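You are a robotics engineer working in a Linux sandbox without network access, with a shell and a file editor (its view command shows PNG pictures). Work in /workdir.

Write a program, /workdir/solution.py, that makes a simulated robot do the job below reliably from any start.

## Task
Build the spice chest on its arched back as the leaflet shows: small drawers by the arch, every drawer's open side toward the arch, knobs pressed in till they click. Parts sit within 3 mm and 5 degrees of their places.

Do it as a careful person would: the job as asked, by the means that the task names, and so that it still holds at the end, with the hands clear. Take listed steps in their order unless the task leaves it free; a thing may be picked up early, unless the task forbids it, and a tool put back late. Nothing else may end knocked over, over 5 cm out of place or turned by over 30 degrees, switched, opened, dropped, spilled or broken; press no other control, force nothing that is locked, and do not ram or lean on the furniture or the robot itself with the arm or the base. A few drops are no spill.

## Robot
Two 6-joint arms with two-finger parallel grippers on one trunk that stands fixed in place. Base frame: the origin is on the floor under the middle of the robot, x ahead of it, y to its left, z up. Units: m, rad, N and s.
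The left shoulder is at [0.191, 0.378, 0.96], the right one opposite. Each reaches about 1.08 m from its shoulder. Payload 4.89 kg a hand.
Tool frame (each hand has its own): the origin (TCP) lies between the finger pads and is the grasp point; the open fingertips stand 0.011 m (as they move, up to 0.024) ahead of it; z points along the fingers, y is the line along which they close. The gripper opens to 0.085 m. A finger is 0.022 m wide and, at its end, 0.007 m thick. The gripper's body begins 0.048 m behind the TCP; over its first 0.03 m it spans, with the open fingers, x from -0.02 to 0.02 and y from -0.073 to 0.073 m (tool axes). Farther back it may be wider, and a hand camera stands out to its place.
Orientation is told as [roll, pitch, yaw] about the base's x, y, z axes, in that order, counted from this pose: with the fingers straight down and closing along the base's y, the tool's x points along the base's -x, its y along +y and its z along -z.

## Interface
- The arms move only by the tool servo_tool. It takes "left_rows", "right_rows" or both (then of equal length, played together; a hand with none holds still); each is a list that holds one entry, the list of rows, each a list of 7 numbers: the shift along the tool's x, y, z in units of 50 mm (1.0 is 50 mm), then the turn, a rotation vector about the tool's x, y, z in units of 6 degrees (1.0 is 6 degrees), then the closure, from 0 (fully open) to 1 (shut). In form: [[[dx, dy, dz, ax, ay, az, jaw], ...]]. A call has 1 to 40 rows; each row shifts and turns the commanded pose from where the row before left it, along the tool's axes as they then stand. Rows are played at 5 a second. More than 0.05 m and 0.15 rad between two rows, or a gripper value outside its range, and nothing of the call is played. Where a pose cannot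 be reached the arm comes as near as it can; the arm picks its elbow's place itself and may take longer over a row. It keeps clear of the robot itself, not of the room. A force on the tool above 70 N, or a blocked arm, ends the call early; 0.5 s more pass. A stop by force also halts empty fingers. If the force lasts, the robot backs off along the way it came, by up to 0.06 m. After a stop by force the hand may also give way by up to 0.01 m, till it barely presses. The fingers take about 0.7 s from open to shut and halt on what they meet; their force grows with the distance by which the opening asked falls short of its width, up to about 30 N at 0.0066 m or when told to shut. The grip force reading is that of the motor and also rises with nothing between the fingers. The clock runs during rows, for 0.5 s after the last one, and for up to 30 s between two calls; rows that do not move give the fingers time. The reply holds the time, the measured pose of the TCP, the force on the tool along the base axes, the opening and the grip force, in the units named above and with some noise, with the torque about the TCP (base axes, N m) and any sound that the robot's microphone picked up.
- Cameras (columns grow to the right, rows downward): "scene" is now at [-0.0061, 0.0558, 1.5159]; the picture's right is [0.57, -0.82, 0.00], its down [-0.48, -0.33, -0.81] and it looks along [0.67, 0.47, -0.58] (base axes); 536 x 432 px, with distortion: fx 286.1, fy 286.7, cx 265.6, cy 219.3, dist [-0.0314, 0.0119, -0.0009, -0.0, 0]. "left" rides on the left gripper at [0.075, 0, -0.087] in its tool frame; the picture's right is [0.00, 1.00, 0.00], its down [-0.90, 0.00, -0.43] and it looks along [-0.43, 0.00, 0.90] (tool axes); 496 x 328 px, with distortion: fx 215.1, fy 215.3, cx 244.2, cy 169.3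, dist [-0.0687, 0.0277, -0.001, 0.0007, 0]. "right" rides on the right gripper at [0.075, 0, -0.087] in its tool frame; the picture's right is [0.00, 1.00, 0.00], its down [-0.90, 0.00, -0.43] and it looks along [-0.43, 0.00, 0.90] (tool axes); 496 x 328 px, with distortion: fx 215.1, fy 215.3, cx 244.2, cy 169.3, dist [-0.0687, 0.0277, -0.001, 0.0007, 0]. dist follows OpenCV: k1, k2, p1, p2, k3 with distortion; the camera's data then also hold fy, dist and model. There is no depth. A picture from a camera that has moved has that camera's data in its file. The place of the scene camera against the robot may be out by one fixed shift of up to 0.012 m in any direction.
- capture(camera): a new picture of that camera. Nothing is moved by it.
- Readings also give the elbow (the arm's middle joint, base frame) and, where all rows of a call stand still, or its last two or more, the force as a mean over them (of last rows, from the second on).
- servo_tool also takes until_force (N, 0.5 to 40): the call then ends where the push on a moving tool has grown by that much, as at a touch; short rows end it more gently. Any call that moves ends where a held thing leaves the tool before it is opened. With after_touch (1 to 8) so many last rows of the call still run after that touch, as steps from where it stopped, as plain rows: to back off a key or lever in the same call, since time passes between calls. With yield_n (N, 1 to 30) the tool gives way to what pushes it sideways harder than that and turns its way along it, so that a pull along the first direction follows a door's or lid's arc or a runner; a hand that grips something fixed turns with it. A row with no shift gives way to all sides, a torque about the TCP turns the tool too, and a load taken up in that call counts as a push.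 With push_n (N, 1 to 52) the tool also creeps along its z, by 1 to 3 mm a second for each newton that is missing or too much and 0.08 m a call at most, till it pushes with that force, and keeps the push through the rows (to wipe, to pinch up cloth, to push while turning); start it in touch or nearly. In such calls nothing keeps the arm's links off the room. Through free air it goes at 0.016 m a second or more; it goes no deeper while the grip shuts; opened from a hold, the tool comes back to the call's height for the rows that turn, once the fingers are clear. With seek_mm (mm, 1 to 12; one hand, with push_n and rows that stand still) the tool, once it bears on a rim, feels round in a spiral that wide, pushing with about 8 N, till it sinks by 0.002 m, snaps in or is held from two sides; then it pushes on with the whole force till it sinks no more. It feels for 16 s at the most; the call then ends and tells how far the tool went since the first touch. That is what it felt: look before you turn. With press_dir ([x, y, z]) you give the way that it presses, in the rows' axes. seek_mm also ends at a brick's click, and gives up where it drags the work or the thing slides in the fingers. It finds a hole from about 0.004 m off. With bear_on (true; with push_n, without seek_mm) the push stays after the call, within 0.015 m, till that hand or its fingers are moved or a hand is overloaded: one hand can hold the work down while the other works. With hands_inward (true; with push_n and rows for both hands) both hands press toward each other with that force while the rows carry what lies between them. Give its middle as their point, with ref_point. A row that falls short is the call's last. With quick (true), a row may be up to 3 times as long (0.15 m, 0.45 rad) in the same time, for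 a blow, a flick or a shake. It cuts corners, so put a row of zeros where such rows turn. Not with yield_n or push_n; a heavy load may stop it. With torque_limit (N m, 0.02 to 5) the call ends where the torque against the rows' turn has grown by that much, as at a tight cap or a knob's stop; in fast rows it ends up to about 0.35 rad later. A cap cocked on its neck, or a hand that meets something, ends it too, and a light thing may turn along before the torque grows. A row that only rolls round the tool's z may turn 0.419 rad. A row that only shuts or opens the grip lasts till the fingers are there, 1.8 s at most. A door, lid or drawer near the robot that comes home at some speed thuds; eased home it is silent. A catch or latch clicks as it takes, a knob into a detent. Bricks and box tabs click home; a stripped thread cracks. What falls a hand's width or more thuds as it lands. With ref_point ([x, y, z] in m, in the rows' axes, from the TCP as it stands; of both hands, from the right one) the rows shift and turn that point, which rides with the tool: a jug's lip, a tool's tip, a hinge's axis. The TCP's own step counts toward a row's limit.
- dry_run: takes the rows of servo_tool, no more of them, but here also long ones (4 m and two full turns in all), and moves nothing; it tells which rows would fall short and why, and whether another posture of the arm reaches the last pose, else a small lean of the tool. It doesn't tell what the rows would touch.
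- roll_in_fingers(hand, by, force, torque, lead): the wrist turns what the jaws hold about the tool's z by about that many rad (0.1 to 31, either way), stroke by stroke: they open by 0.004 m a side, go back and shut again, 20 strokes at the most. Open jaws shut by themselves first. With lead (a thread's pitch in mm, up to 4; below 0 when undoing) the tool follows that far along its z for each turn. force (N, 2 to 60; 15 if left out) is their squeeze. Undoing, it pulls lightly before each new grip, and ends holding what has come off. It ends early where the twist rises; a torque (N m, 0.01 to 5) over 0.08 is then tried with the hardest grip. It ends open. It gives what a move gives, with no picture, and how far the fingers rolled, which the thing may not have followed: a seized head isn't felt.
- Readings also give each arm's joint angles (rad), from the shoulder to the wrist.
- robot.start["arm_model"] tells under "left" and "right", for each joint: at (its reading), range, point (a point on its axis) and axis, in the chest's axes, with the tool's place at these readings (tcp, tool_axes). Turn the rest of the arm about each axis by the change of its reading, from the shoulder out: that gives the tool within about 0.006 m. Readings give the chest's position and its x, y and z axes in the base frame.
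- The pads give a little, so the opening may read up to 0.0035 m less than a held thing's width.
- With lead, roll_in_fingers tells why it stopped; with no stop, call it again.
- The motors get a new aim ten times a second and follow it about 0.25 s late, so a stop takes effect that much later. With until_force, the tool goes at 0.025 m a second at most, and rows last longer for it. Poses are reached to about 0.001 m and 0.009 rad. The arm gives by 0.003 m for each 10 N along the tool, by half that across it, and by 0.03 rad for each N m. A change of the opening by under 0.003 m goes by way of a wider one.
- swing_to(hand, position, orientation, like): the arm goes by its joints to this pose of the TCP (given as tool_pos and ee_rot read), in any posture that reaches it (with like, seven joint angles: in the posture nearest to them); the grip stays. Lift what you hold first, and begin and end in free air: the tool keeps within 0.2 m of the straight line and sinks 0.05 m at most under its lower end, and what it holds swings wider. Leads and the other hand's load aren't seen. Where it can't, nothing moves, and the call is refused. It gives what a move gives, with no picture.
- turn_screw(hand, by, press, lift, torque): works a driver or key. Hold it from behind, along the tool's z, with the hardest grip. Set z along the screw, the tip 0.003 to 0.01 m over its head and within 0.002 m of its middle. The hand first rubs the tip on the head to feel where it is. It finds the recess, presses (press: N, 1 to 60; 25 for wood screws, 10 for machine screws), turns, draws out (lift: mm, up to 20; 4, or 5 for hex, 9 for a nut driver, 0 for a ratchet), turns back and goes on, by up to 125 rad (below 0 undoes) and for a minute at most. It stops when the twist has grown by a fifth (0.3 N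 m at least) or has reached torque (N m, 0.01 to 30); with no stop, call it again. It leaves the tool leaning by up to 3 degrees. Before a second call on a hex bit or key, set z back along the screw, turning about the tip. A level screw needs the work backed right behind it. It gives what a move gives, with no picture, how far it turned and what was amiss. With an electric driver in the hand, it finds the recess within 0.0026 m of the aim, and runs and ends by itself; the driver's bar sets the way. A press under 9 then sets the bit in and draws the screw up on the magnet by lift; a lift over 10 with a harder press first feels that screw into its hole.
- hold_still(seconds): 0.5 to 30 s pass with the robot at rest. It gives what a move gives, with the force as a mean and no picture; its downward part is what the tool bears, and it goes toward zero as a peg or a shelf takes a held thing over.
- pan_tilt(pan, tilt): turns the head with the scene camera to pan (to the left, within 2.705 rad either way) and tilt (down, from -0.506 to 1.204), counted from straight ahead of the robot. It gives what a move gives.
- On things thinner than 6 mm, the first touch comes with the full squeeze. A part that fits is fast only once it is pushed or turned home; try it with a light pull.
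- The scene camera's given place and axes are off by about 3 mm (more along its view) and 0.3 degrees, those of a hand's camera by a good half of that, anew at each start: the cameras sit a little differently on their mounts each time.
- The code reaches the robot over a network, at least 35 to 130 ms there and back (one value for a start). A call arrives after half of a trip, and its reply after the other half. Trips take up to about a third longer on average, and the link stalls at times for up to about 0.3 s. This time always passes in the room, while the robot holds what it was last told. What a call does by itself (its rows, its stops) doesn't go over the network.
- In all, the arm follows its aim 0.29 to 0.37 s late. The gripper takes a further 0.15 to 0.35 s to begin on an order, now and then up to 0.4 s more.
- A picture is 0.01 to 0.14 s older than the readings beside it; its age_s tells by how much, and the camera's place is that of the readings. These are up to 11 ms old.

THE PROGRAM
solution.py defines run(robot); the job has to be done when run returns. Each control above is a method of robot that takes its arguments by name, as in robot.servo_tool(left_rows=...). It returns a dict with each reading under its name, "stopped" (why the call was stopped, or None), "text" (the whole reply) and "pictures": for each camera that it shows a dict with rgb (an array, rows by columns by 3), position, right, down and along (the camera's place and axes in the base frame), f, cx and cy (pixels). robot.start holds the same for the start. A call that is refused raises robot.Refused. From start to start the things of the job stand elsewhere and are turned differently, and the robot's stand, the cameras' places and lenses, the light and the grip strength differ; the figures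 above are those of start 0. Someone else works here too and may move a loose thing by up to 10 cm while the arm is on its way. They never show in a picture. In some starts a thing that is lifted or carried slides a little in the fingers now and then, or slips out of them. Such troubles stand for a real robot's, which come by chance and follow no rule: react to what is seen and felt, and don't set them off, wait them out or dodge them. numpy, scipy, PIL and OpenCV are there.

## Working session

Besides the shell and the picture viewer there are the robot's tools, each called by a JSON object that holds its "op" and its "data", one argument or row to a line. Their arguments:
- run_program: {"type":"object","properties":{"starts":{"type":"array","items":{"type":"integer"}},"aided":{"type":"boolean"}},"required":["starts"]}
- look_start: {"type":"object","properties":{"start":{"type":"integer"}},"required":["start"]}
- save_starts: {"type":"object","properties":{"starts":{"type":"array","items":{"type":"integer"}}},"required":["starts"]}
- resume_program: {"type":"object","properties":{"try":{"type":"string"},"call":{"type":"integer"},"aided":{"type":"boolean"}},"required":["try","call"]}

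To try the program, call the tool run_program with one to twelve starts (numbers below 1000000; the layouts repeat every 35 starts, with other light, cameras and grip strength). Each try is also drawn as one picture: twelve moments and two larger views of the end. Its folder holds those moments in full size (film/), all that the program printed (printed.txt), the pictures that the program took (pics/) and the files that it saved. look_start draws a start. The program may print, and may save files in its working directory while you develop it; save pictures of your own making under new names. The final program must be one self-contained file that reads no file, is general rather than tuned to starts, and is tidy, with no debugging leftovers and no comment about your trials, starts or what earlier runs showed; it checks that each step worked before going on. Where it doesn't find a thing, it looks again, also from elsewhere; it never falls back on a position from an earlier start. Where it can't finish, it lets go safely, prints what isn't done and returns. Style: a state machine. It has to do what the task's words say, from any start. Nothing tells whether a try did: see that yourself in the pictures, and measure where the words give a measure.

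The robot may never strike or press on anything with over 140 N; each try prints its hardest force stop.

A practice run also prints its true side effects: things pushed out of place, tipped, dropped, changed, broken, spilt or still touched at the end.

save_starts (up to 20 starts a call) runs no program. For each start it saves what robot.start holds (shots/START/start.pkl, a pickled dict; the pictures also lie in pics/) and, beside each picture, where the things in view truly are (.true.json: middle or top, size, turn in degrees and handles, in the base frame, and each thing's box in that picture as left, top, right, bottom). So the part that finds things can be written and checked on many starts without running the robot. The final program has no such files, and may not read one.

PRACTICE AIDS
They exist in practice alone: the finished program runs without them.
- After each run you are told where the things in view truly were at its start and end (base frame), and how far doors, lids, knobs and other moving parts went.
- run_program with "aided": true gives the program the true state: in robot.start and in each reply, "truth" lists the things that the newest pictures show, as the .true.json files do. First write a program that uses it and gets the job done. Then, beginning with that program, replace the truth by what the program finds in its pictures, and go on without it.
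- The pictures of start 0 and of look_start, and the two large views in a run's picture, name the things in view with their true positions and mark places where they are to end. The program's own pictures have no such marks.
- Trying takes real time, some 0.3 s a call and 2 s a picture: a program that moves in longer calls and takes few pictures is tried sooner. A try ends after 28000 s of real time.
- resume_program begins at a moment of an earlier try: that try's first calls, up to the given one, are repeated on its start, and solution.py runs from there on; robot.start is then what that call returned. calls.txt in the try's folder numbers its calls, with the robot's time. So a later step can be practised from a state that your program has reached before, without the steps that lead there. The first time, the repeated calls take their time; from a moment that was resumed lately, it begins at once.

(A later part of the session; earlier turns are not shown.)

```bash
cd /workdir && cat dev/src/0* dev/src/1* dev/src/2*
```

```text
import functools
import itertools
from collections import Counter, namedtuple

import cv2
import numpy as np
from scipy.linalg import block_diag
from scipy.optimize import linear_sum_assignment
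from scipy.spatial.transform import Rotation

# --------------------------------------------------------------------------------------
# Geometry. A pose is a 4 x 4 matrix; a box is a pose and three half sizes.
# --------------------------------------------------------------------------------------

MM = 0.001
X, Y, UP = np.eye(3)
SIGNS = np.array(list(itertools.product((-1.0, 1.0), repeat=3)))


def norm(v):
    return np.linalg.norm(v, axis=-1)


def unit(v):
    v = np.asarray(v, float)
    return v / np.maximum(norm(v), 1e-12)[..., None]


def turn(vector):
    return cv2.Rodrigues(np.asarray(vector, float))[0]


def rotvec(R):
    return Rotation.from_matrix(R[:3, :3]).as_rotvec()


def pose(p=(0, 0, 0), R=np.eye(3)):
    T = np.eye(4)
    T[:3, :3], T[:3, 3] = R, p
    return T


def flat_pose(x, y, z, yaw=0.0):
    return pose((x, y, z), turn(UP * yaw))


def spun(T, angle):
    return T @ flat_pose(0, 0, 0, angle)


def inv(T):
    return pose(-T[:3, :3].T @ T[:3, 3], T[:3, :3].T)


def apply(T, points):
    return np.asarray(points) @ T[:3, :3].T + T[:3, 3]


def local(T, points):
    return (np.asarray(points) - T[:3, 3]) @ T[:3, :3]


def shifted(T, by):
    return pose(T[:3, 3] + by, T[:3, :3])


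def at_height(T, z):
    return shifted(T, UP * (z - T[2, 3]))


def turned_about(T, point, vector):
    return pose(point, turn(vector)) @ pose(-np.asarray(point)) @ T


def heading(v):
    return float(np.arctan2(v[1], v[0]))


def direction(azimuth):
    return np.array([np.cos(azimuth), np.sin(azimuth), 0.0])


def wrap(angle):
    return (angle + np.pi) % (2 * np.pi) - np.pi


def angle_between(a, b):
    return float(np.arccos(np.clip(unit(a) @ unit(b), -1, 1)))


def cross(a, b):
    return np.array([a[1] * b[2] - a[2] * b[1], a[2] * b[0] - a[0] * b[2], a[0] * b[1] - a[1] * b[0]])


def swing(a, b):
    """The shortest rotation vector that takes direction a to direction b."""
    return unit(cross(a, b)) * angle_between(a, b)


def axes(z, y):
    """The rotation with this z axis and with its y axis as near to y as may be."""
    z = unit(z)
    x = unit(cross(y, z))
    return np.column_stack([x, cross(z, x), z])


def bar(a, b, half_x, half_y, y=Y):
    """The box that runs from point a to point b."""
    a, b = np.asarray(a, float), np.asarray(b, float)
    return pose((a + b) / 2, axes(b - a, y)), np.array([half_x, half_y, norm(b - a) / 2])


def moved_boxes(T, boxes):
    return [(T @ B, half) for B, half in boxes]


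def corners(boxes):
    return np.vstack([apply(T, SIGNS * half) for T, half in boxes])


def box_points(boxes, spacing):
    """Points that cover the faces of the boxes."""
    out = []
    for T, half in boxes:
        ticks = [np.linspace(-1, 1, int(np.ceil(2 * h / spacing)) + 1) for h in half]
        grid = np.stack(np.meshgrid(*ticks), -1).reshape(-1, 3)
        out.append(apply(T, grid[np.abs(grid).max(1) > 0.999] * half))
    return np.vstack(out)


def clearance(boxes, others, enough=0.05):
    """The least gap between two sets of boxes, by separating axes; negative in overlap."""
    if not boxes or not others:
        return enough
    (A, a), (B, b) = (map(np.array, zip(*group)) for group in (boxes, others))
    i, j = np.nonzero(norm(A[:, None, :3, 3] - B[:, :3, 3]) < norm(a)[:, None] + norm(b) + enough)
    U, V = A[i, :3, :3], B[j, :3, :3]
    skew = np.cross(U[..., None], V[:, :, None], axis=1).reshape(-1, 3, 9) + 1e-9
    ways = unit(np.concatenate([U, V, skew], 2).transpose(0, 2, 1))
    apart = np.abs(ways @ (A[i] - B[j])[:, :3, 3:])
    gaps = apart - np.abs(ways @ U) @ a[i, :, None] - np.abs(ways @ V) @ b[j, :, None]
    return gaps.max(1).min(initial=enough)


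def hidden(eye, points, boxes):
    """Which points have a box between them and the eye."""
    if not boxes:
        return np.zeros(len(points), bool)
    T, half = map(np.array, zip(*boxes))
    start = T[:, :3, :3].transpose(0, 2, 1) @ (np.transpose(points) - T[:, :3, 3:])
    ray = T[:, :3, :3].transpose(0, 2, 1) @ (eye[:, None] - T[:, :3, 3:]) - start + 1e-12
    middle, within = -start / ray, (half[..., None] - 0.3 * MM) / np.abs(ray)
    enter, leave = (middle - within).max(1), (middle + within).min(1)
    return ((enter < leave) & (enter > 0) & (enter < 1)).any(0)


# --------------------------------------------------------------------------------------
# The parts. A part's frame lies in its middle: x along it, z up as it sits in the chest,
# and grooves, sockets or the open side toward +y. The chest's frame lies on the back's
# upper face, midway between the dowels, with y toward the arch.
# --------------------------------------------------------------------------------------

DEPTH = 70 * MM  # of the carcass, its boards and the drawers
BACK_THICKNESS = 9 * MM
DOWEL_X, DOWEL_Y, DOWEL_HEIGHT = 100 * MM, 31 * MM, 12 * MM
RACK_FLOOR, RACK_HEIGHT = 6 * MM, 16 * MM
BEVEL_HEIGHT, BEVEL_WIDTH = 4, 1.5  # mm
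STEM_LENGTH, KNOB_HEAD = 10 * MM, 9 * MM  # the head's middle lies so far above the knob's


def rectangle(half_x, half_y):
    return [(-half_x, half_y), (-half_x, -half_y), (half_x, -half_y), (half_x, half_y)]


def hole(x, y, radius):
    return [(x + radius * np.cos(a), y - radius * np.sin(a)) for a in np.arange(12) * np.pi / 6]


class Shape:
    """A part's bounding box and its edges, sampled to points. Sizes are given in mm."""

    def __init__(self, name, material, size, middle=(0, 0, 0)):
        self.name, self.material = name, material
        self.half = np.array(size) * MM / 2
        self.boxes = [(pose(np.array(middle) * MM), self.half)]
        # For each sample: its point, the edge's direction, then for both faces that meet
        # there the normal and the way across the face to its far edge.
        self.edges = np.zeros((0, 6, 3))

    def edges_from(self, eye):
        return self.edges

    def add_edge(self, a, b, *faces):
        count = max(1, round(norm(b - a) / 3))
        for t in (np.arange(count) + 0.5) / count:
            row = [(a + t * (b - a)) * MM, unit(b - a), faces[0], faces[1] * MM, faces[2], faces[3] * MM]
            self.edges = np.concatenate([self.edges, [row]])

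    def add_prism(self, outline, low, high, top=True, bottom=True, uprights=True):
        """An upright prism; the outline runs with the wood on its left."""
        points = np.column_stack([outline, np.zeros(len(outline))])
        for a, b, c in zip(points, np.roll(points, -1, 0), np.roll(points, -2, 0)):
            out, next_out = cross(unit(b - a), UP), cross(unit(c - b), UP)
            if top:
                self.add_edge(a + high * UP, b + high * UP, UP, -9 * out, out, (low - high) * UP)
            if bottom:
                self.add_edge(a + low * UP, b + low * UP, -UP, -9 * out, out, (high - low) * UP)
            if uprights and cross(out, next_out)[2] > 0.5:
                self.add_edge(b + low * UP, b + high * UP, out, a - b, next_out, c - b)
        return self

    def add_bevel(self, end):
        """The upper (+1) or lower (-1) end of a box that is bevelled all round there."""
        half = self.half / MM
        points = np.column_stack([rectangle(*half[:2]), np.full(4, end * (half[2] - BEVEL_HEIGHT))])
        for a, b in zip(points, np.roll(points, -1, 0)):
            out = cross(unit(b - a), UP)
            slope = end * BEVEL_HEIGHT * UP - BEVEL_WIDTH * out
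            normal = unit(BEVEL_HEIGHT * out + end * BEVEL_WIDTH * UP)
            self.add_edge(a, b, out, -9 * end * UP, normal, 3 * slope)
            self.add_edge(a + slope, b + slope, end * UP, -9 * out, normal, -3 * slope)
        return self


class Turned(Shape):
    """A part turned on a lathe; its edges are its outline as it shows from the eye."""

    def __init__(self, name, material, profile):
        z, radius = np.array(profile, float).T
        super().__init__(name, material, (2 * radius.max(), 2 * radius.max(), np.ptp(z)))
        self.z = np.linspace(z[0], z[-1], 61) * MM
        self.radius = np.interp(self.z, z * MM, radius * MM)

    def edges_from(self, eye):
        sight = unit(eye)
        aside = unit(cross(UP, sight) + 1e-9)
        upward, onward = cross(sight, aside), cross(UP, aside)
        sine, cosine = upward[2], np.copysign(max(abs(sight[2]), 0.07), sight[2])
        middle, extent = self.z * sine, self.radius * abs(cosine)
        low, high = (middle - extent).min(), (middle + extent).max()
        levels = low + (high - low) * (1 - np.cos(np.linspace(0.08, np.pi - 0.08, 22))) / 2
        offsets = (levels[:, None] - middle) / cosine
        widths = np.sqrt(np.maximum(self.radius ** 2 - offsets ** 2, 0))
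        widest = np.arange(len(levels)), widths.argmax(1)
        spine = np.outer(self.z[widest[1]], UP) + np.outer(offsets[widest], onward)
        flank = np.outer(widths[widest], aside)
        points = np.vstack([spine + flank, (spine - flank)[::-1]])
        inward = unit(np.cross(sight, np.roll(points, -1, 0) - np.roll(points, 1, 0)))
        front = np.broadcast_to(sight, points.shape)
        return np.stack([points, np.cross(inward, sight), front, 9 * MM * inward, -front, 9 * MM * inward], 1)


def board_shape(name, length, shoulders, thickness, notches=(), end=0):
    """Notches are (middle, width at the face, width at the bottom, depth)."""
    outline = rectangle(shoulders / 2, thickness / 2)
    for x, mouth, bottom, deep in sorted(notches, reverse=True):
        y = thickness / 2
        outline += [(x + mouth / 2, y), (x + bottom / 2, y - deep), (x - bottom / 2, y - deep), (x - mouth / 2, y)]
    shape = Shape(name, "cherry", (length, thickness, 70))
    shape.add_prism(outline, -35, 35, uprights=end < thickness)
    if end:
        shape.add_prism(rectangle(length / 2, end / 2), -31, 31, top=False, bottom=False)
    return shape


def box_shape(name, size, holes, bevel=0):
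    x, y, z = np.array(size) / 2
    shape = Shape(name, "pine", size).add_prism(rectangle(x, y), bevel - z, z, bottom=not bevel)
    for at in holes:
        shape.add_prism(hole(at, 0, 4.8), -z, z, bottom=False, uprights=False)
    return shape.add_bevel(-1) if bevel else shape


def back_shape():
    radius = (106 ** 2 + 34 ** 2) / (2 * 34)
    angles = np.linspace(1, -1, 25) * np.arcsin(106 / radius)
    arch = [(radius * np.sin(a), 110 - radius * (1 - np.cos(a))) for a in angles]
    shape = Shape("arched back", "cherry", (212, 186, 9), middle=(0, 17, -4.5))
    shape.add_prism([(-106, -76), (106, -76)] + arch, -9, 0, uprights=False)
    for x, y in rectangle(DOWEL_X, DOWEL_Y):
        shape.boxes.append(bar((x, y, 0), (x, y, DOWEL_HEIGHT), 3 * MM, 3 * MM))
    return shape.add_prism(hole(0, 94, 4.8), -9, 0, bottom=False, uprights=False)


GROOVES = [(x, 8.6, 8.6, 3) for x in (-32.67, 32.67)]
BACK = back_shape()
SIDE = board_shape("side", 152, 152, 12, [(-62, 7.6, 10.8, 6), (0, 10.6, 10.6, 4), (62, 7.6, 10.8, 6)])
SIDE.add_prism(hole(-31, 0, 3.4), -35, -20, top=False, uprights=False)
SIDE.add_prism(hole(31, 0, 3.4), -35, -20, top=False, uprights=False)
PLAIN = board_shape("plain dovetailed board", 199, 187, 12, end=10)
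GROOVED = board_shape("grooved dovetailed board", 199, 187, 12, GROOVES, end=10)
SHELF = board_shape("shelf", 195, 191, 10, GROOVES, end=10)
DIVIDER = Shape("divider", "cherry", (56, 8, 70)).add_prism(rectangle(28, 4), -31, 31, top=False, bottom=False)
DIVIDER.add_bevel(1).add_bevel(-1)
WIDE = box_shape("wide drawer", (186, 50, 70), [0], BEVEL_HEIGHT)
SMALL = box_shape("small drawer", (56, 50, 70), [0], BEVEL_HEIGHT)
BLOCK = box_shape("knob block", (190, 48, 22), [-67.5, -22.5, 22.5, 67.5])
KNOB = Turned("knob", "walnut", [(-15, 4.2), (-14, 4.5), (-5.2, 4.5), (-5, 7.5), (-1.5, 5.2), (2, 5.2),
                                 (5.5, 9.8), (9, 10.2), (12, 9.8), (13.5, 8), (15, 3)])
BOARDS = (SIDE, PLAIN, GROOVED, SHELF, DIVIDER)
DRAWERS = (WIDE, SMALL)
# The ways round that a part's box looks the same: as it is, and turned over about x, y and z.
FLIPS = [np.diag([*signs, 1.0]) for signs in ((1, 1, 1), (1, -1, -1), (-1, 1, -1), (-1, -1, 1))]
WRONG_FLIPS = {SIDE: [1, 2, 3], GROOVED: [1, 3], SHELF: [1, 3], WIDE: [1, 2, 3], SMALL: [1, 2, 3]}

# entry: how far above home the part engages; touch: the push (N) that it takes without turning in the fingers
Place = namedtuple("Place", "shape x y z spins entry touch")
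QUARTER = np.pi / 2
DRAWER_PLACES = [Place(SMALL, x * 65.33 * MM, 30.5 * MM, DEPTH / 2, (0,), DEPTH, 4) for x in (-1, 1, 0)]
DRAWER_PLACES.append(Place(WIDE, 0, -30.5 * MM, DEPTH / 2, (0,), DEPTH, 2.5))
LEAFLET = [Place(SIDE, DOWEL_X, 0, DEPTH / 2, (QUARTER,), DOWEL_HEIGHT, 8),
           Place(SIDE, -DOWEL_X, 0, DEPTH / 2, (-QUARTER,), DOWEL_HEIGHT, 8),
           Place(PLAIN, 0, -62 * MM, DEPTH / 2, (0, np.pi), DEPTH, 2.5),
           Place(GROOVED, 0, 62 * MM, DEPTH / 2, (np.pi,), DEPTH, 2.5),
           Place(SHELF, 0, 0, DEPTH / 2, (0,), DEPTH, 2.5),
           *(Place(DIVIDER, x * 32.67 * MM, 30.5 * MM, DEPTH / 2, (QUARTER, -QUARTER), DEPTH, 4) for x in (-1, 1)),
           *DRAWER_PLACES,
           *(Place(KNOB, drawer.x, drawer.y, DEPTH + KNOB.half[2] - STEM_LENGTH,
                   tuple(np.arange(16) * np.pi / 8), STEM_LENGTH, 4) for drawer in DRAWER_PLACES)]
KIT = Counter([BACK, BLOCK] + [place.shape for place in LEAFLET])


def place_poses(back_pose, place):
    return [back_pose @ flat_pose(place.x, place.y, place.z, spin) for spin in place.spins]


class Part:
    """A shape and where it was last seen. It moves with its carrier: a hand or the back."""

    def __init__(self, shape, T):
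        self.shape, self.offset, self.carrier = shape, T, None
        self.evidence = np.zeros(len(FLIPS))  # for each way round that it may be

    @property
    def T(self):
        return self.carrier.T @ self.offset if self.carrier else self.offset

    @T.setter
    def T(self, T):
        self.offset = inv(self.carrier.T) @ T if self.carrier else T

    def ride(self, carrier):
        self.carrier, self.T = carrier, self.T

    @property
    def p(self):
        return self.T[:3, 3]

    @property
    def boxes(self):
        return moved_boxes(self.T, self.shape.boxes)

    @property
    def certainty(self):
        """How much more speaks for the part being this way round than any wrong one."""
        return self.evidence[0] - self.evidence[WRONG_FLIPS.get(self.shape, [])].max(initial=-np.inf)


def boxes_of(parts):
    return [box for part in parts for box in part.boxes]

cat: 'dev/src/0*': No such file or directory
```

```bash
cd /workdir && cat dev/src/3* dev/src/4* dev/src/5*
```

```text
# --------------------------------------------------------------------------------------
# The arms: kinematics, the room that they take up, and motion.
# --------------------------------------------------------------------------------------

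OPEN = 0.085
FINGERS_DOWN = np.diag([-1.0, 1.0, -1.0])
CAMERA_ALONG = unit([-0.4297, 0, 0.903])
CAMERA = pose((0.075, 0, -0.087), np.column_stack([Y, cross(CAMERA_ALONG, Y), CAMERA_ALONG]))
CLEAR_SIGHT = unit([-0.24, 0, 0.97])  # tool axes: the middle of what the fingers leave free
LINKS = 6  # the last of an arm's boxes, which stand for its links
ROW_SHIFT, ROW_TURN = 0.05, np.radians(6)


def fingertip(width):
    """How far the fingertips stand ahead of the TCP at this opening."""
    return min(0.024, np.sqrt(0.0572 ** 2 - (width / 2 - 0.005) ** 2) - 0.0321)


@functools.lru_cache(maxsize=None)
def hand_boxes(width):
    """The gripper, its camera and the wrist, in the tool frame."""
    tip, gap = fingertip(width), width / 2
    boxes = [bar((0, 0, -0.062), (0, 0, -0.1), 0.036, 0.045),
             bar((0, 0, -0.1), (0, 0, -0.2), 0.04, 0.04),
             (CAMERA @ pose((0, 0, -0.014)), np.array([0.03, 0.018, 0.014]))]
    elbow = 0.056 + 0.25 * gap, -0.055 - 0.55 * gap
    links = [((gap + 0.0038, tip), (gap + 0.0038, tip - 0.038), 0.011, 0.0038),
             ((gap + 0.009, tip - 0.016), (gap + 0.016, tip - 0.05), 0.0135, 0.005),
             ((gap + 0.015, tip - 0.036), (gap + 0.015, tip - 0.058), 0.018, 0.015),
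             ((gap + 0.008, tip - 0.045), (0.013, -0.083), 0.0195, 0.007),
             ((gap + 0.024, tip - 0.048), elbow, 0.0135, 0.009),
             (elbow, (0.03, -0.092), 0.0135, 0.009)]
    for side in (-1, 1):
        for a, b, half_x, half_y in links:
            boxes.append(bar((0, side * a[0], a[1]), (0, side * b[0], b[1]), half_x, half_y))
    return boxes


class Arm:
    """One arm with its hand; its link lengths come from the robot's own arm model."""

    def __init__(self, rig, name):
        self.rig, self.name = rig, name
        self.jaw = 0.0
        self.mount = np.eye(4)  # correction of the hand camera's given place
        model = rig.readings["arm_model"][name]
        point, axis, tcp = (np.array(model[key]) for key in ("point", "axis", "tcp"))
        across = axis[1]
        self.base = point[0] + rig.readings["chest position"]
        self.upper = norm(np.cross(point[3] - point[1], across))
        self.fore = norm(np.cross(point[4] - point[3], across))
        self.wrist = abs((tcp - point[5]) @ axis[5])
        self.tool = abs((tcp - point[5]) @ axis[6])
        self.offset = (point[5] - point[0]) @ across

    def read(self, what):
        return self.rig.readings[f"{self.name}_{what}"]

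    @property
    def T(self):
        R = Rotation.from_euler("xyz", self.read("ee_rot")).as_matrix()
        return pose(self.read("tool_pos"), R @ FINGERS_DOWN)

    @property
    def width(self):
        return self.read("gripper_width")

    @property
    def other(self):
        return self.rig.right if self is self.rig.left else self.rig.left

    def bearing(self, point):
        return heading(np.asarray(point) - self.base)

    def wrist_frame(self, p, z):
        """The wrist's centre, the normal of the arm's plane and the last link but one."""
        centre = p - self.tool * z
        d = centre - self.base
        azimuth = heading(d) - np.arcsin(np.clip(self.offset / np.hypot(d[0], d[1]), -1, 1))
        across = direction(azimuth + np.pi / 2)
        return centre, across, unit(cross(z, across))

    def posture(self, T):
        """Spare reach (m), the last joint's angle, and nearness to the wrist's singularity."""
        z = T[:3, 2]
        centre, across, link = self.wrist_frame(T[:3, 3], z)
        stretch = norm(centre - self.wrist * link - self.offset * across - self.base)
        spin = np.arctan2(cross(link, T[:3, 0]) @ z, -link @ T[:3, 0])
        return self.upper + self.fore - stretch, spin, abs(z @ across)

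    def reaches(self, T, spare=0.008, askew=0.8):
        left, spin, singular = self.posture(T)
        return spare <= left < 0.5 and abs(spin) < 2.93 and singular < askew

    def within_reach(self, T, spare=0.012):
        """The pose, drawn toward the shoulder as far as it must be."""
        return shifted(T, -1.2 * max(0, spare - self.posture(T)[0]) * direction(self.bearing(T[:3, 3])))

    def boxes(self, T=None, width=None):
        """The hand and the arm's links in the base frame."""
        T = self.T if T is None else T
        width = self.width if width is None else width
        z = T[:3, 2]
        centre, across, link = self.wrist_frame(T[:3, 3], z)
        knuckle = centre - self.wrist * link
        inward = self.offset * across
        span = knuckle - inward - self.base
        d = norm(span)
        along = (d * d + self.upper ** 2 - self.fore ** 2) / (2 * d)
        rise = np.sqrt(max(self.upper ** 2 - along ** 2, 0))
        elbow = self.base + unit(span) * along + cross(unit(span), across) * rise
        return moved_boxes(T, hand_boxes(round(width, 3))) + [
            bar(centre + 0.06 * z, centre - 0.06 * z, 0.042, 0.042, link),
            bar(centre, knuckle - 0.06 * link, 0.042, 0.042, across),
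            bar(knuckle, knuckle - 1.4 * inward, 0.042, 0.042, UP),
            bar(knuckle - inward, elbow, 0.045, 0.045, across),
            bar(elbow - 0.4 * inward, elbow + 1.5 * inward, 0.062, 0.062, UP),
            bar(elbow + inward, self.base + inward, 0.058, 0.058, across)]

    def line(self, A, B, step):
        """Poses from A to B, at most one row apart; the last joint stays within its range."""
        spin_a, spin_b = self.posture(A)[1], self.posture(B)[1]
        tilt = swing(A[:3, 2], B[:3, 2])

        def between(t):
            p, z = A[:3, 3] * (1 - t) + B[:3, 3] * t, turn(tilt * t) @ A[:3, 2]
            x = turn(-z * (spin_a * (1 - t) + spin_b * t)) @ -self.wrist_frame(p, z)[2]
            return pose(p, axes(z, cross(z, x)))

        count = max(1, int(np.ceil(norm(B[:3, 3] - A[:3, 3]) / step)))
        while True:
            poses = [between(i / count) for i in range(count + 1)]
            worst = max(norm(rotvec(inv(a) @ b)) for a, b in zip(poses, poses[1:]))
            if worst <= 0.14 or count > 400:
                return poses[1:]
            count = max(count + 1, int(count * worst / 0.14))

    def path(self, goals, step=0.045):
        poses = [self.T]
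        for goal in goals:
            poses += self.line(poses[-1], goal, step)
        return poses

    def rows(self, goals, step=0.045):
        poses = self.path(goals, step)
        steps = [inv(a) @ b for a, b in zip(poses, poses[1:])]
        return [[*(D[:3, 3] / ROW_SHIFT).tolist(), *(rotvec(D) / ROW_TURN).tolist(), self.jaw]
                for D in steps]

    def still(self, count):
        return [[0.0] * 6 + [self.jaw]] * count

    def move(self, *goals, step=0.045, rest=0, **options):
        """Goes through the goals in straight lines. Tells why it was stopped, or None."""
        return self.rig.play({self: self.rows(goals, step) + self.still(rest)}, **options)

    def settle(self, goal, points=((0, 0, 0),), within=0.7 * MM, tries=4):
        """Corrects the pose till these points of the tool frame are over their places."""
        for _ in range(tries):
            error = apply(goal, points) - apply(self.T, points)
            if norm(error * (1, 1, 0.5)).max() < within:
                break
            self.move(goal)

    def set_jaw(self, width):
        self.jaw = float(np.clip(1 - width / OPEN, 0, 1))

    def grip(self, width):
        self.set_jaw(width)
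        self.rig.play({self: self.still(2)})

    def looking(self, target, distance, azimuth, elevation):
        """The tool pose whose camera sees the target along this azimuth, downward by elevation."""
        pitch = elevation - np.arctan2(CLEAR_SIGHT[2], -CLEAR_SIGHT[0])
        R = turn(UP * azimuth) @ turn(Y * pitch) @ FINGERS_DOWN
        return pose(target - R @ (distance * CLEAR_SIGHT + CAMERA[:3, 3]), R)


class Rig:
    """The robot: both arms, the cameras and the newest readings."""

    def __init__(self, robot):
        self.robot, self.readings = robot, robot.start
        self.heard = ""
        self.left, self.right = Arm(self, "left"), Arm(self, "right")
        self.arms = (self.left, self.right)

    def play(self, rows, **options):
        """Plays the rows of one or both arms. Tells why it was stopped, or None."""
        count = max(map(len, rows.values()))
        rows = {arm: own + arm.still(count - len(own)) for arm, own in rows.items()}
        for first in range(0, count, 40):
            call = {f"{arm.name}_rows": [own[first:first + 40]] for arm, own in rows.items()}
            self.readings = self.robot.servo_tool(**call, **options)
            self.heard += str(self.readings.get("heard", ""))
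            if self.readings["stopped"]:
                break
        return self.readings["stopped"]

    def views(self):
        return [self.view(arm) for arm in self.arms]

    def view(self, arm=None):
        """A new picture from this arm's hand camera, or from the scene camera."""
        camera = arm.name if arm else "scene"
        picture = self.robot.capture(camera=camera)["pictures"][camera]
        return View(picture, arm, self.left.boxes() + self.right.boxes())


# --------------------------------------------------------------------------------------
# Pictures.
# --------------------------------------------------------------------------------------

def ramp(value, low, high):
    return np.clip((value - low) / (high - low), 0, 1)


class View:
    """A picture with its camera, what the robot hides in it, and a map of each material."""

    def __init__(self, picture, arm, robot_boxes):
        self.arm = arm
        self.rgb = np.asarray(picture["rgb"], np.float32)
        self.linear = (self.rgb / 255) ** 2.2
        self.size = np.array(self.rgb.shape[1::-1])
        self.focal = np.array([picture["f"], picture.get("fy", picture["f"])])
        self.centre = np.array([picture["cx"], picture["cy"]])
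        self.distortion = np.array(picture.get("dist", np.zeros(5)), float)
        self.given = pose(picture["position"], axes(picture["along"], picture["down"]))
        if arm:
            self.given = arm.T @ CAMERA
        self.free = 1 - self.cover(robot_boxes, 3)
        red, green, blue = np.log(cv2.GaussianBlur(self.rgb, (0, 0), 0.6) + 6).transpose(2, 0, 1)
        warmth = red - green - 0.4 * (green - blue)
        self.maps = {
            "cherry": ramp(warmth, 0.1, 0.22),
            "walnut": ramp(warmth, 0.03, 0.13) * ramp(-red, -5.4, -5.15),
            "pine": ramp(green, 4.4, 4.8) * ramp(-warmth, -0.2, -0.1) * ramp(red - green, -0.05, -0.01),
        }

    @property
    def T(self):
        return self.given @ self.arm.mount if self.arm else self.given

    @property
    def eye(self):
        return self.T[:3, 3]

    def pixels(self, q):
        """Pixels of points given in the camera's own frame."""
        depth = np.maximum(q[..., 2], 1e-4)
        x, y = q[..., 0] / depth, q[..., 1] / depth
        shrink = np.minimum(1, 4 / np.sqrt(x * x + y * y + 1e-12))
        x, y = x * shrink, y * shrink
        r = np.minimum(x * x + y * y, 3)
        k1, k2, p1, p2, k3 = self.distortion
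        gain = 1 + r * (k1 + r * (k2 + r * k3))
        u = x * gain + 2 * p1 * x * y + p2 * (r + 2 * x * x)
        v = y * gain + 2 * p2 * x * y + p1 * (r + 2 * y * y)
        return np.stack([u, v], -1) * self.focal + self.centre

    def project(self, points):
        return self.pixels(local(self.T, points))

    def rays(self, uv):
        """The directions, in the base frame, in which these pixels look."""
        flat = cv2.undistortPoints(((uv - self.centre) / self.focal).reshape(-1, 1, 2), np.eye(3), self.distortion)
        return unit(np.insert(flat.reshape(uv.shape), 2, 1, -1)) @ self.T[:3, :3].T

    def cover(self, boxes, grow):
        """A picture that is 1 where the boxes show, grown by so many pixels."""
        mask = np.zeros(self.rgb.shape[:2], np.uint8)
        for box in boxes:
            q = local(self.T, box_points([box], box[1].max() / 2))
            uv = self.pixels(q[q[:, 2] > 0.004])
            if len(uv) > 2:
                cv2.fillConvexPoly(mask, cv2.convexHull(uv.round().astype(np.int32)), 1)
        return cv2.dilate(mask, np.ones((2 * grow + 1,) * 2, np.uint8)).astype(np.float32)


def sample(image, uv, smooth=cv2.INTER_LINEAR):
    """The image's values at these pixels; 0 outside of it."""
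    values = np.zeros(uv.shape[:-1] + image.shape[2:], image.dtype)
    for first in range(0, len(uv), 30000):
        where, out = uv[first:first + 30000].astype(np.float32), values[first:first + 30000]
        out[:] = cv2.remap(image, where.reshape(len(where), -1, 2), None, smooth).reshape(out.shape)
    return values


# --------------------------------------------------------------------------------------
# Fitting the parts' edges to pictures.
# --------------------------------------------------------------------------------------

EDGE_NOISE = 1.0  # pixels
VIEW_SPREAD = np.diag(np.repeat([0.3 * MM, 0.001], 3))
MOUNT_SPREAD = np.diag(np.repeat([3 * MM, 0.005], 3))


def visible_edges(part, view, blockers):
    """The part's edge samples that show clearly: points, pixels, normals, inward signs."""
    edges = part.shape.edges_from(local(part.T, view.eye)) @ part.T[:3, :3].T
    points = edges[:, 0] + part.p
    uv = view.project(points)
    facing = np.einsum("nfk,nk->nf", edges[:, (2, 4)], unit(view.eye - points)) > 0
    faint = facing.all(1) & ((edges[:, 2] * edges[:, 4]).sum(1) > 0.8)
    keep = facing.any(1) & ~faint & (uv > 6).all(1) & (uv < view.size - 7).all(1)
    edges, points, uv, facing = edges[keep], points[keep], uv[keep], facing[keep]
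    if not len(points):
        return points, uv, uv, np.zeros(0)
    along = view.project(points + MM * edges[:, 1]) - uv
    normal = unit(along)[:, ::-1] * (1, -1)
    across = view.project(points[:, None] + edges[:, (3, 5)]) - uv[:, None]
    breadth = np.einsum("nfk,nk->nf", across, normal) * facing
    sliver = ((np.abs(breadth) > 0.3) & (np.abs(breadth) < 2.2)).any(1)
    widest = breadth[np.arange(len(uv)), np.abs(breadth).argmax(1)]
    end_on = np.abs((edges[:, 1] * unit(view.eye - points)).sum(1)) > 0.95
    keep = ~sliver & ~end_on & (sample(view.free, uv) > 0.99) & ~hidden(view.eye, points, blockers)
    return points[keep], uv[keep], normal[keep], np.sign(widest[keep])


def find_edges(view, material, uv, normal, inward, reach):
    """How far along each normal the picture's edge lies, and how clear it is (0 to 1)."""
    steps = np.arange(-reach - 2, reach + 2.1, 0.5)
    line = uv[:, None] + steps[:, None] * normal[:, None]
    aside = 0.6 * normal[:, None, ::-1] * (1, -1)
    profile = sum(sample(view.linear, line + s * aside, cv2.INTER_CUBIC) for s in (-1, 1)) / 2
    slope = norm(profile[:, 2:] - profile[:, :-2])
    level = np.maximum(profile, 0) + 0.004
    contrast = norm((level[:, 6:] - level[:, :-6]) / (level[:, 6:] + level[:, :-6]))
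    before, here, after = slope[:, 1:-3], slope[:, 2:-2], slope[:, 3:-1]
    behind = line[:, 3:-3] + 2 * (inward[:, None] * normal)[:, None]
    wood = sample(view.maps[material], behind)
    clear = ramp(contrast, 0.07, 0.35) * (0.25 + 0.75 * wood) * ((here >= before) & (here > after))
    best = np.arange(len(uv)), (clear * np.exp(-0.5 * (steps[3:-3] / reach) ** 2)).argmax(1)
    bend = np.minimum(before[best] - 2 * here[best] + after[best], -1e-9)
    return steps[3:-3][best[1]] + np.clip(0.25 * (before[best] - after[best]) / bend, -0.5, 0.5), clear[best]


def small_motion(v):
    return pose(v[:3], turn(v[3:]))


def fit(loose, views, fixed=(), blockers=(), reaches=(5, 3, 1.5, 1.5), calibrate=()):
    """Moves parts till their edges lie on those in the pictures.

    `loose` maps each part to how far it may be off. `fixed` parts steady the pictures and
    their carriers. The cameras of the arms in `calibrate` are refitted as well.
    """
    parts = list(loose) + list(fixed)
    spreads = {**loose, **dict.fromkeys(views, VIEW_SPREAD), **dict.fromkeys(calibrate, MOUNT_SPREAD)}
    column = {thing: np.arange(6 * i, 6 * i + 6) for i, thing in enumerate(spreads)}
    total = np.zeros(6 * len(spreads))
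    for reach in reaches:
        solid = list(blockers) + boxes_of(parts)
        terms = []
        for view, part in itertools.product(views, parts):
            points, uv, normal, inward = visible_edges(part, view, solid)
            if len(points) < 4:
                continue
            q = local(view.T, points)
            pull = np.einsum("nak,nk->na", view.pixels(q[:, None] + 1e-5 * np.eye(3)) - uv[:, None], normal) / 1e-5
            slopes = dict.fromkeys((view, view.arm), -np.hstack([pull, np.cross(q, pull)]))
            pull = pull @ view.T[:3, :3].T
            for body in loose.keys() & {part, part.carrier}:
                slopes[body] = np.hstack([pull, np.cross(points - body.p, pull)])
            things = [thing for thing in slopes if thing in column]
            terms.append((np.concatenate([column[thing] for thing in things]),
                          np.hstack([slopes[thing] @ spreads[thing] for thing in things]),
                          *find_edges(view, part.shape.material, uv, normal, inward, reach)))
        change = np.zeros(len(total))
        for scale in (1, 0.5, 0.3, 0.25):
            H, b = np.eye(len(total)), -total
            for own, J, offset, clear in terms:
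                weight = clear / (1 + ((J @ change[own] - offset) / (scale * reach)) ** 2) ** 2 / EDGE_NOISE ** 2
                H[np.ix_(own, own)] += (J.T * weight) @ J
                b[own] += J.T @ (weight * offset)
            change = np.linalg.solve(H, b)
        for part in loose:
            total[column[part]] += change[column[part]]
            part.T = pose(part.p) @ small_motion(loose[part] @ change[column[part]]) @ pose(-part.p) @ part.T
        for arm in calibrate:
            total[column[arm]] += change[column[arm]]
            arm.mount = arm.mount @ small_motion(MOUNT_SPREAD @ change[column[arm]])


class Support(namedtuple("Support", "share count")):
    """The share of a part's visible edge samples that the pictures bear out, and their number."""

    @property
    def score(self):
        return (self.share - 0.45) * self.count


def support(part, views, blockers=()):
    hits = []
    for view in views:
        points, uv, normal, inward = visible_edges(part, view, list(blockers) + part.boxes)
        if len(points):
            offset, clear = find_edges(view, part.shape.material, uv, normal, inward, 1.5)
            hits += list(ramp(clear, 0, 0.5) * ramp(-np.abs(offset), -1.5, -0.5))
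    return Support(float(sum(hits) / (len(hits) + 3)), len(hits))


def on_bench(shift=0.02, lift=1.5 * MM, tilt=0.004):
    """How far a part that stands on something level may be off."""
    return np.diag([shift, shift, lift, tilt, tilt, 10 * shift])


def anyhow():
    """How far a part that lies or leans in any way may be off."""
    return on_bench(0.02, 0.02, 0.2)


def in_hand(arm):
    """How far a part between two flat pads may be off."""
    R = arm.T[:3, :3]
    return block_diag(R, R) @ np.diag([3 * MM, 0.4 * MM, 3 * MM, 0.01, 0.05, 0.008])
```

```bash
cd /workdir && cat dev/src/60* dev/src/65*
```

```text
# --------------------------------------------------------------------------------------
# The bench: what is known of the things on it, and moving the arms among them.
# --------------------------------------------------------------------------------------

ROOM = 12 * MM  # kept free around a travelling hand and its load


class Trouble(Exception):
    """A step did not work out."""


class Bench:
    def __init__(self, rig):
        self.rig = rig
        self.frame = np.eye(4)  # on the table top amid the kit, with x away from the robot
        self.parts = []  # all that was found, be it loose, in a hand or built in
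        self.rack = []  # its box, once it is known
        self.outline = np.zeros((0, 3))  # points that are known to lie over the table
        self.unseen = []  # boxes over what has not been looked at yet

    @property
    def back(self):
        return next((part for part in self.parts if part.shape is BACK), None)

    @property
    def z(self):
        return self.frame[2, 3]

    @property
    def missing(self):
        return KIT - Counter(part.shape for part in self.parts)

    @property
    def built(self):
        return self.carried_by(self.back) if self.back else []

    def loose(self, *shapes):
        return [part for part in self.carried_by(None) if part.shape in shapes]

    def carried_by(self, carrier):
        return [part for part in self.parts if part.carrier is carrier]

    def others(self, *parts):
        return boxes_of(part for part in self.parts if part not in parts)

    def add(self, part):
        self.parts.append(part)
        self.outline = np.vstack([self.outline, corners(part.boxes[:1])])

    def on_table(self, points, margin):
        hull = cv2.convexHull(self.outline[:, :2].astype(np.float32))
        return all(cv2.pointPolygonTest(hull, (float(x), float(y)), True) > margin for x, y, _ in points)

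    def surroundings(self):
        """The table, the rack, and fences behind and beside the kit, where other things stand."""
        points = local(self.frame, np.vstack([self.outline, self.frame[:3, 3]]))
        low, high = points.min(0), points.max(0)
        fences = [(pose((0.1, 0, -0.05)), np.array([0.33, 1.2, 0.05])),
                  (pose((high[0] + 0.185, 0, 0)), np.array([0.1, 1.2, 0.3])),
                  (pose((0, max(high[1], 0.35) + 0.35, 0)), np.array([1, 0.1, 1]))]
        return moved_boxes(self.frame, fences) + self.rack + self.unseen

    def obstacles(self, arm, but=()):
        return self.surroundings() + self.others(*self.carried_by(arm), *but)

    def body(self, arm, T, width=None):
        """The arm and its load with the tool at T."""
        load = [Part(part.shape, T @ part.offset) for part in self.carried_by(arm)]
        return arm.boxes(T, width) + boxes_of(load)

    def route(self, arm, goal):
        """Waypoints to the goal that keep clear of everything, or None."""
        if clearance(self.body(arm, goal), arm.other.boxes()) < ROOM:
            return None
        start, obstacles = arm.T, self.obstacles(arm) + arm.other.boxes()
        ends = [(T[:3, 3], clearance(self.body(arm, T), obstacles) - MM) for T in (start, goal)]

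        def free(T):
            needed = min([ROOM] + [room for p, room in ends if norm(T[:3, 3] - p) < 0.06])
            return arm.reaches(T, 0, 0.88) and clearance(self.body(arm, T), obstacles) > needed

        def aloft(T, lift, inward):
            T = at_height(T, max(start[2, 3], goal[2, 3]) + lift)
            return arm.within_reach(shifted(T, -inward * direction(arm.bearing(T[:3, 3]))))

        routes = [[goal]]
        for lift, inward in ((0, 0), (0.04, 0), (0, 0.1), (0.1, 0), (0.1, 0.15), (0.2, 0), (0.25, 0.2)):
            first, second = aloft(start, lift, inward), aloft(goal, lift, inward)
            routes += [[first, goal], [second, goal], [first, second, goal]]
        return next((way for way in routes if all(map(free, arm.path(way, 0.025)[1:]))), None)

    def follow(self, arm, goal, rest=0):
        """Takes the hand to the goal if there is a free way, and tells whether there was."""
        route = self.route(arm, goal)
        step = 0.03 if self.carried_by(arm) else 0.045
        if route and (arm.move(*route, step=step, rest=rest) or norm(arm.T[:3, 3] - goal[:3, 3]) > 0.015):
            raise Trouble(f"the {arm.name} arm was stopped on its way")
        return bool(route)

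    def go(self, arm, goal, rest=0):
        """Takes the hand to the goal; empty hands draw back first if they have to."""
        for in_the_way in ((), (arm.other,), (arm, arm.other)):
            self.park(*(hand for hand in in_the_way if not self.carried_by(hand)))
            if self.follow(arm, goal, rest):
                return
        raise Trouble(f"there is no free way for the {arm.name} arm")

    def park(self, *arms):
        """Takes each hand to its own side; one with a load stays over the table."""
        for arm in arms:
            point = apply(self.frame, (-0.05, 0.3 if arm is self.rig.left else -0.3, 0.2))
            goal = pose(point, turn(UP * arm.bearing(point)) @ FINGERS_DOWN)
            if not self.carried_by(arm):
                goal = at_height(pose(arm.base - 0.5 * goal[:3, 0], goal[:3, :3]), self.z + 0.3)
            if norm(goal[:3, 3] - arm.T[:3, 3]) > 0.02:
                self.follow(arm, arm.within_reach(goal))

    def vantage(self, arm, target, distance, azimuths, elevation, avoid=()):
        """The free pose whose view of the target is most like the one asked for, or None."""
        avoid = list(avoid) + (arm.other.boxes() if self.carried_by(arm.other) else [])
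        obstacles, blockers = self.obstacles(arm) + avoid, self.others() + avoid
        changes = itertools.product(np.arange(-8, 9) * 0.25, (0, -0.15, 0.15, -0.35, 0.35, -0.6), (1, 1.3, 1.7))
        for aside, steeper, farther in sorted(changes, key=lambda c: abs(c[0]) + 2 * abs(c[1]) + 1.5 * c[2]):
            for azimuth in azimuths:
                T = arm.looking(target, distance * farther, azimuth + aside, elevation + steeper)
                if (arm.reaches(T, 0.015) and not hidden((T @ CAMERA)[:3, 3], [target], blockers)[0]
                        and clearance(self.body(arm, T, OPEN), obstacles) > 1.5 * ROOM):
                    return T
        return None

    def look(self, arm, target, distance, azimuths, elevation, avoid=()):
        """Takes an open hand's camera to a vantage. Gives its view in a list, which may be empty."""
        T = self.vantage(arm, target, distance, azimuths, elevation, avoid)
        if T is None:
            return []
        arm.set_jaw(OPEN)
        self.go(arm, T, rest=1)
        return [self.rig.view(arm)]

    def look_round(self, target, distance, askew):
        """Views of the target from three sides."""
        arm, views = self.free_arm(target), []
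        if norm((arm.other.T[:3, 3] - target)[:2]) < 0.2:
            self.park(arm.other)
        for azimuth, elevation in ((-0.7, 0.9), (0, 1.25), (0.7, 0.9)):
            views += self.look(arm, target, distance, [arm.bearing(target) + azimuth + askew], elevation)
        return views

    def nearest_arm(self, point):
        return min(self.rig.arms, key=lambda arm: norm(arm.base - point))

    def free_arm(self, point):
        arm = self.nearest_arm(point)
        return arm.other if self.carried_by(arm) else arm


# --------------------------------------------------------------------------------------
# Guessing the pose of a box-like part that lies anyhow, from its straight edges.
# --------------------------------------------------------------------------------------

BOX_EDGES = np.array([pair for pair in itertools.combinations(range(8), 2) if pair[0] ^ pair[1] in (1, 2, 4)])
SLANTS = 12


def spaced(ends, count):
    """Points spread evenly between pairs of ends."""
    t = (np.arange(count)[:, None] + 0.5) / count
    return ends[..., :1, :] * (1 - t) + ends[..., 1:, :] * t


def slant(ends):
    run = ends[..., 1, :] - ends[..., 0, :]
    return np.arctan2(run[..., 1], run[..., 0]) * SLANTS / np.pi


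class Sketch:
    """The straight edges of one material in a picture that no known part accounts for."""

    def __init__(self, view, material, known):
        self.view, wood = view, view.maps[material]
        ends = [np.zeros((0, 2, 2))]
        for image in (16 * np.sqrt(view.rgb[..., 0]), 16 * np.sqrt(view.rgb[..., 2]), 120 * wood):
            large = cv2.resize(image.astype(np.uint8), None, fx=2, fy=2, interpolation=cv2.INTER_CUBIC)
            lines = cv2.createLineSegmentDetector(cv2.LSD_REFINE_STD, 0.6, 0.6, 1.0).detect(large)[0]
            if lines is not None:
                ends.append(lines.reshape(-1, 2, 2) / 2 - 0.25)
        ends = np.vstack(ends)
        unexplained, solid = view.free * cv2.dilate(wood, np.ones((5, 5))), boxes_of(known)
        for part in known:
            for u, v in visible_edges(part, view, solid)[1]:
                cv2.circle(unexplained, (round(u), round(v)), 2, 0, -1)
        self.ends = ends[(norm(ends[:, 1] - ends[:, 0]) > 9) & (sample(unexplained, spaced(ends, 9)).mean(1) > 0.4)]
        drawn = np.ones((SLANTS,) + wood.shape, np.uint8)
        for (a, b), k in zip(self.ends.round().astype(int).tolist(), np.floor(slant(self.ends)).astype(int)):
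            cv2.line(drawn[k % SLANTS], a, b, 0)
            cv2.line(drawn[(k + 1) % SLANTS], a, b, 0)
        self.distance = np.minimum([cv2.distanceTransform(layer, cv2.DIST_L2, 3) for layer in drawn], 99)

    def bears_out(self, ends, blur):
        """The share of each line, given by its ends' pixels, that runs along an edge of the sketch."""
        u, v = np.moveaxis(np.clip(spaced(ends, 5).round().astype(int), 0, self.view.size - 1), -1, 0)
        return np.exp(-0.5 * (self.distance[slant(ends).round().astype(int)[..., None] % SLANTS, v, u] / blur) ** 2).mean(-1)


def lines_in_space(sketches, centre, radius, floor, count):
    """The ends of the straight edges on which the sketches agree best."""
    lines = [np.zeros((0, 2, 3))]
    for a, b in itertools.permutations([sketch for sketch in sketches if len(sketch.ends)], 2):
        rays, others = a.view.rays(a.ends), b.view.rays(b.ends)
        normals = np.cross(others[:, 0], others[:, 1])
        depths = normals @ (b.view.eye - a.view.eye) / (rays @ normals.T + 1e-12)
        ends = (a.view.eye + depths.transpose(2, 0, 1)[..., None] * rays).reshape(-1, 2, 3)
        within = (norm(ends[..., :2] - centre[:2]) < radius) & (np.abs(ends[..., 2] - floor - 0.095) < 0.1)
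        ends = ends[within.all(1) & (np.abs(norm(ends[:, 1] - ends[:, 0]) - 0.11) < 0.095)]
        lines.append(ends[b.bears_out(b.view.project(ends), 1.2) > 0.5])
    lines = np.vstack(lines)
    agreed = sum(sketch.bears_out(sketch.view.project(lines), 1.2) ** 2 for sketch in sketches)
    lines, best = lines[np.argsort(-agreed - 8 * np.minimum(norm(lines[:, 1] - lines[:, 0]), 0.06))], []
    while len(lines) and len(best) < count:
        a, b = lines[0]
        best.append((a, b))
        lines = lines[norm(np.cross(lines - a, unit(b - a))).max(1) > 3 * MM]
    return best


def boxes_along(a, b, half):
    """Poses of a box with these half sizes that has one of its edges along the line from a to b."""
    way, length = unit(b - a), norm(b - a)
    rolls = Rotation.from_rotvec(np.outer(np.arange(60) * np.pi / 30, way)).as_matrix() @ axes(way, UP + 1e-3)
    for k, side, end in itertools.product(range(3), (1, -1), (1, 0, -1)):
        own = np.roll(half, -k - 1)
        if own[2] > max(0.02, length / 2 - 4 * MM):
            poses = np.tile(np.eye(4), (len(rolls), 1, 1))
            poses[:, :3, :3] = np.roll(rolls, k + 1, 2)
            poses[:, :3, 3] = (a + b) / 2 + rolls @ (own[0], side * own[1], end * (own[2] - length / 2))
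            yield from poses


def match_box(shape, views, centre, radius, floor, count, known):
    """The likeliest poses of a part that may lie or lean in any way."""
    sketches = [Sketch(view, shape.material, known) for view in views]
    lines = lines_in_space(sketches, centre, radius, floor, 30)
    poses = np.reshape([T for a, b in lines for T in boxes_along(a, b, shape.half)], (-1, 4, 4))
    poses = poses[poses[:, 2, 3] - np.abs(poses[:, 2, :3]) @ shape.half > floor - 6 * MM]
    points = poses[:, None, :3, 3] + (SIGNS * shape.half) @ poses[:, :3, :3].transpose(0, 2, 1)
    faces = SIGNS[BOX_EDGES].mean(1)
    score = np.zeros(len(poses))
    for sketch in sketches:
        uv = sketch.view.project(points)
        eye = np.einsum("nk,nka->na", sketch.view.eye - poses[:, :3, 3], poses[:, :3, :3])
        weight = (faces * eye[:, None] > shape.half).any(2) * np.sqrt((faces == 0) @ shape.half)
        wood = sample(sketch.view.maps[shape.material], 0.65 * uv + 0.35 * uv.mean(1, keepdims=True)).mean(1)
        score += wood * (weight * sketch.bears_out(uv[:, BOX_EDGES], 2.5)).sum(1) / (weight.sum(1) + 1e-9)
    best = []
    for T in poses[np.argsort(-score)[:400]]:
        alike = any(norm(D[:3, 3]) < 0.012 and np.abs(D.diagonal()).min() > 0.97 for D in (inv(T) @ B for B in best))
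        if len(best) < count and not alike and clearance([(T, shape.half)], boxes_of(known)) > -8 * MM:
            best.append(T)
    return best
```

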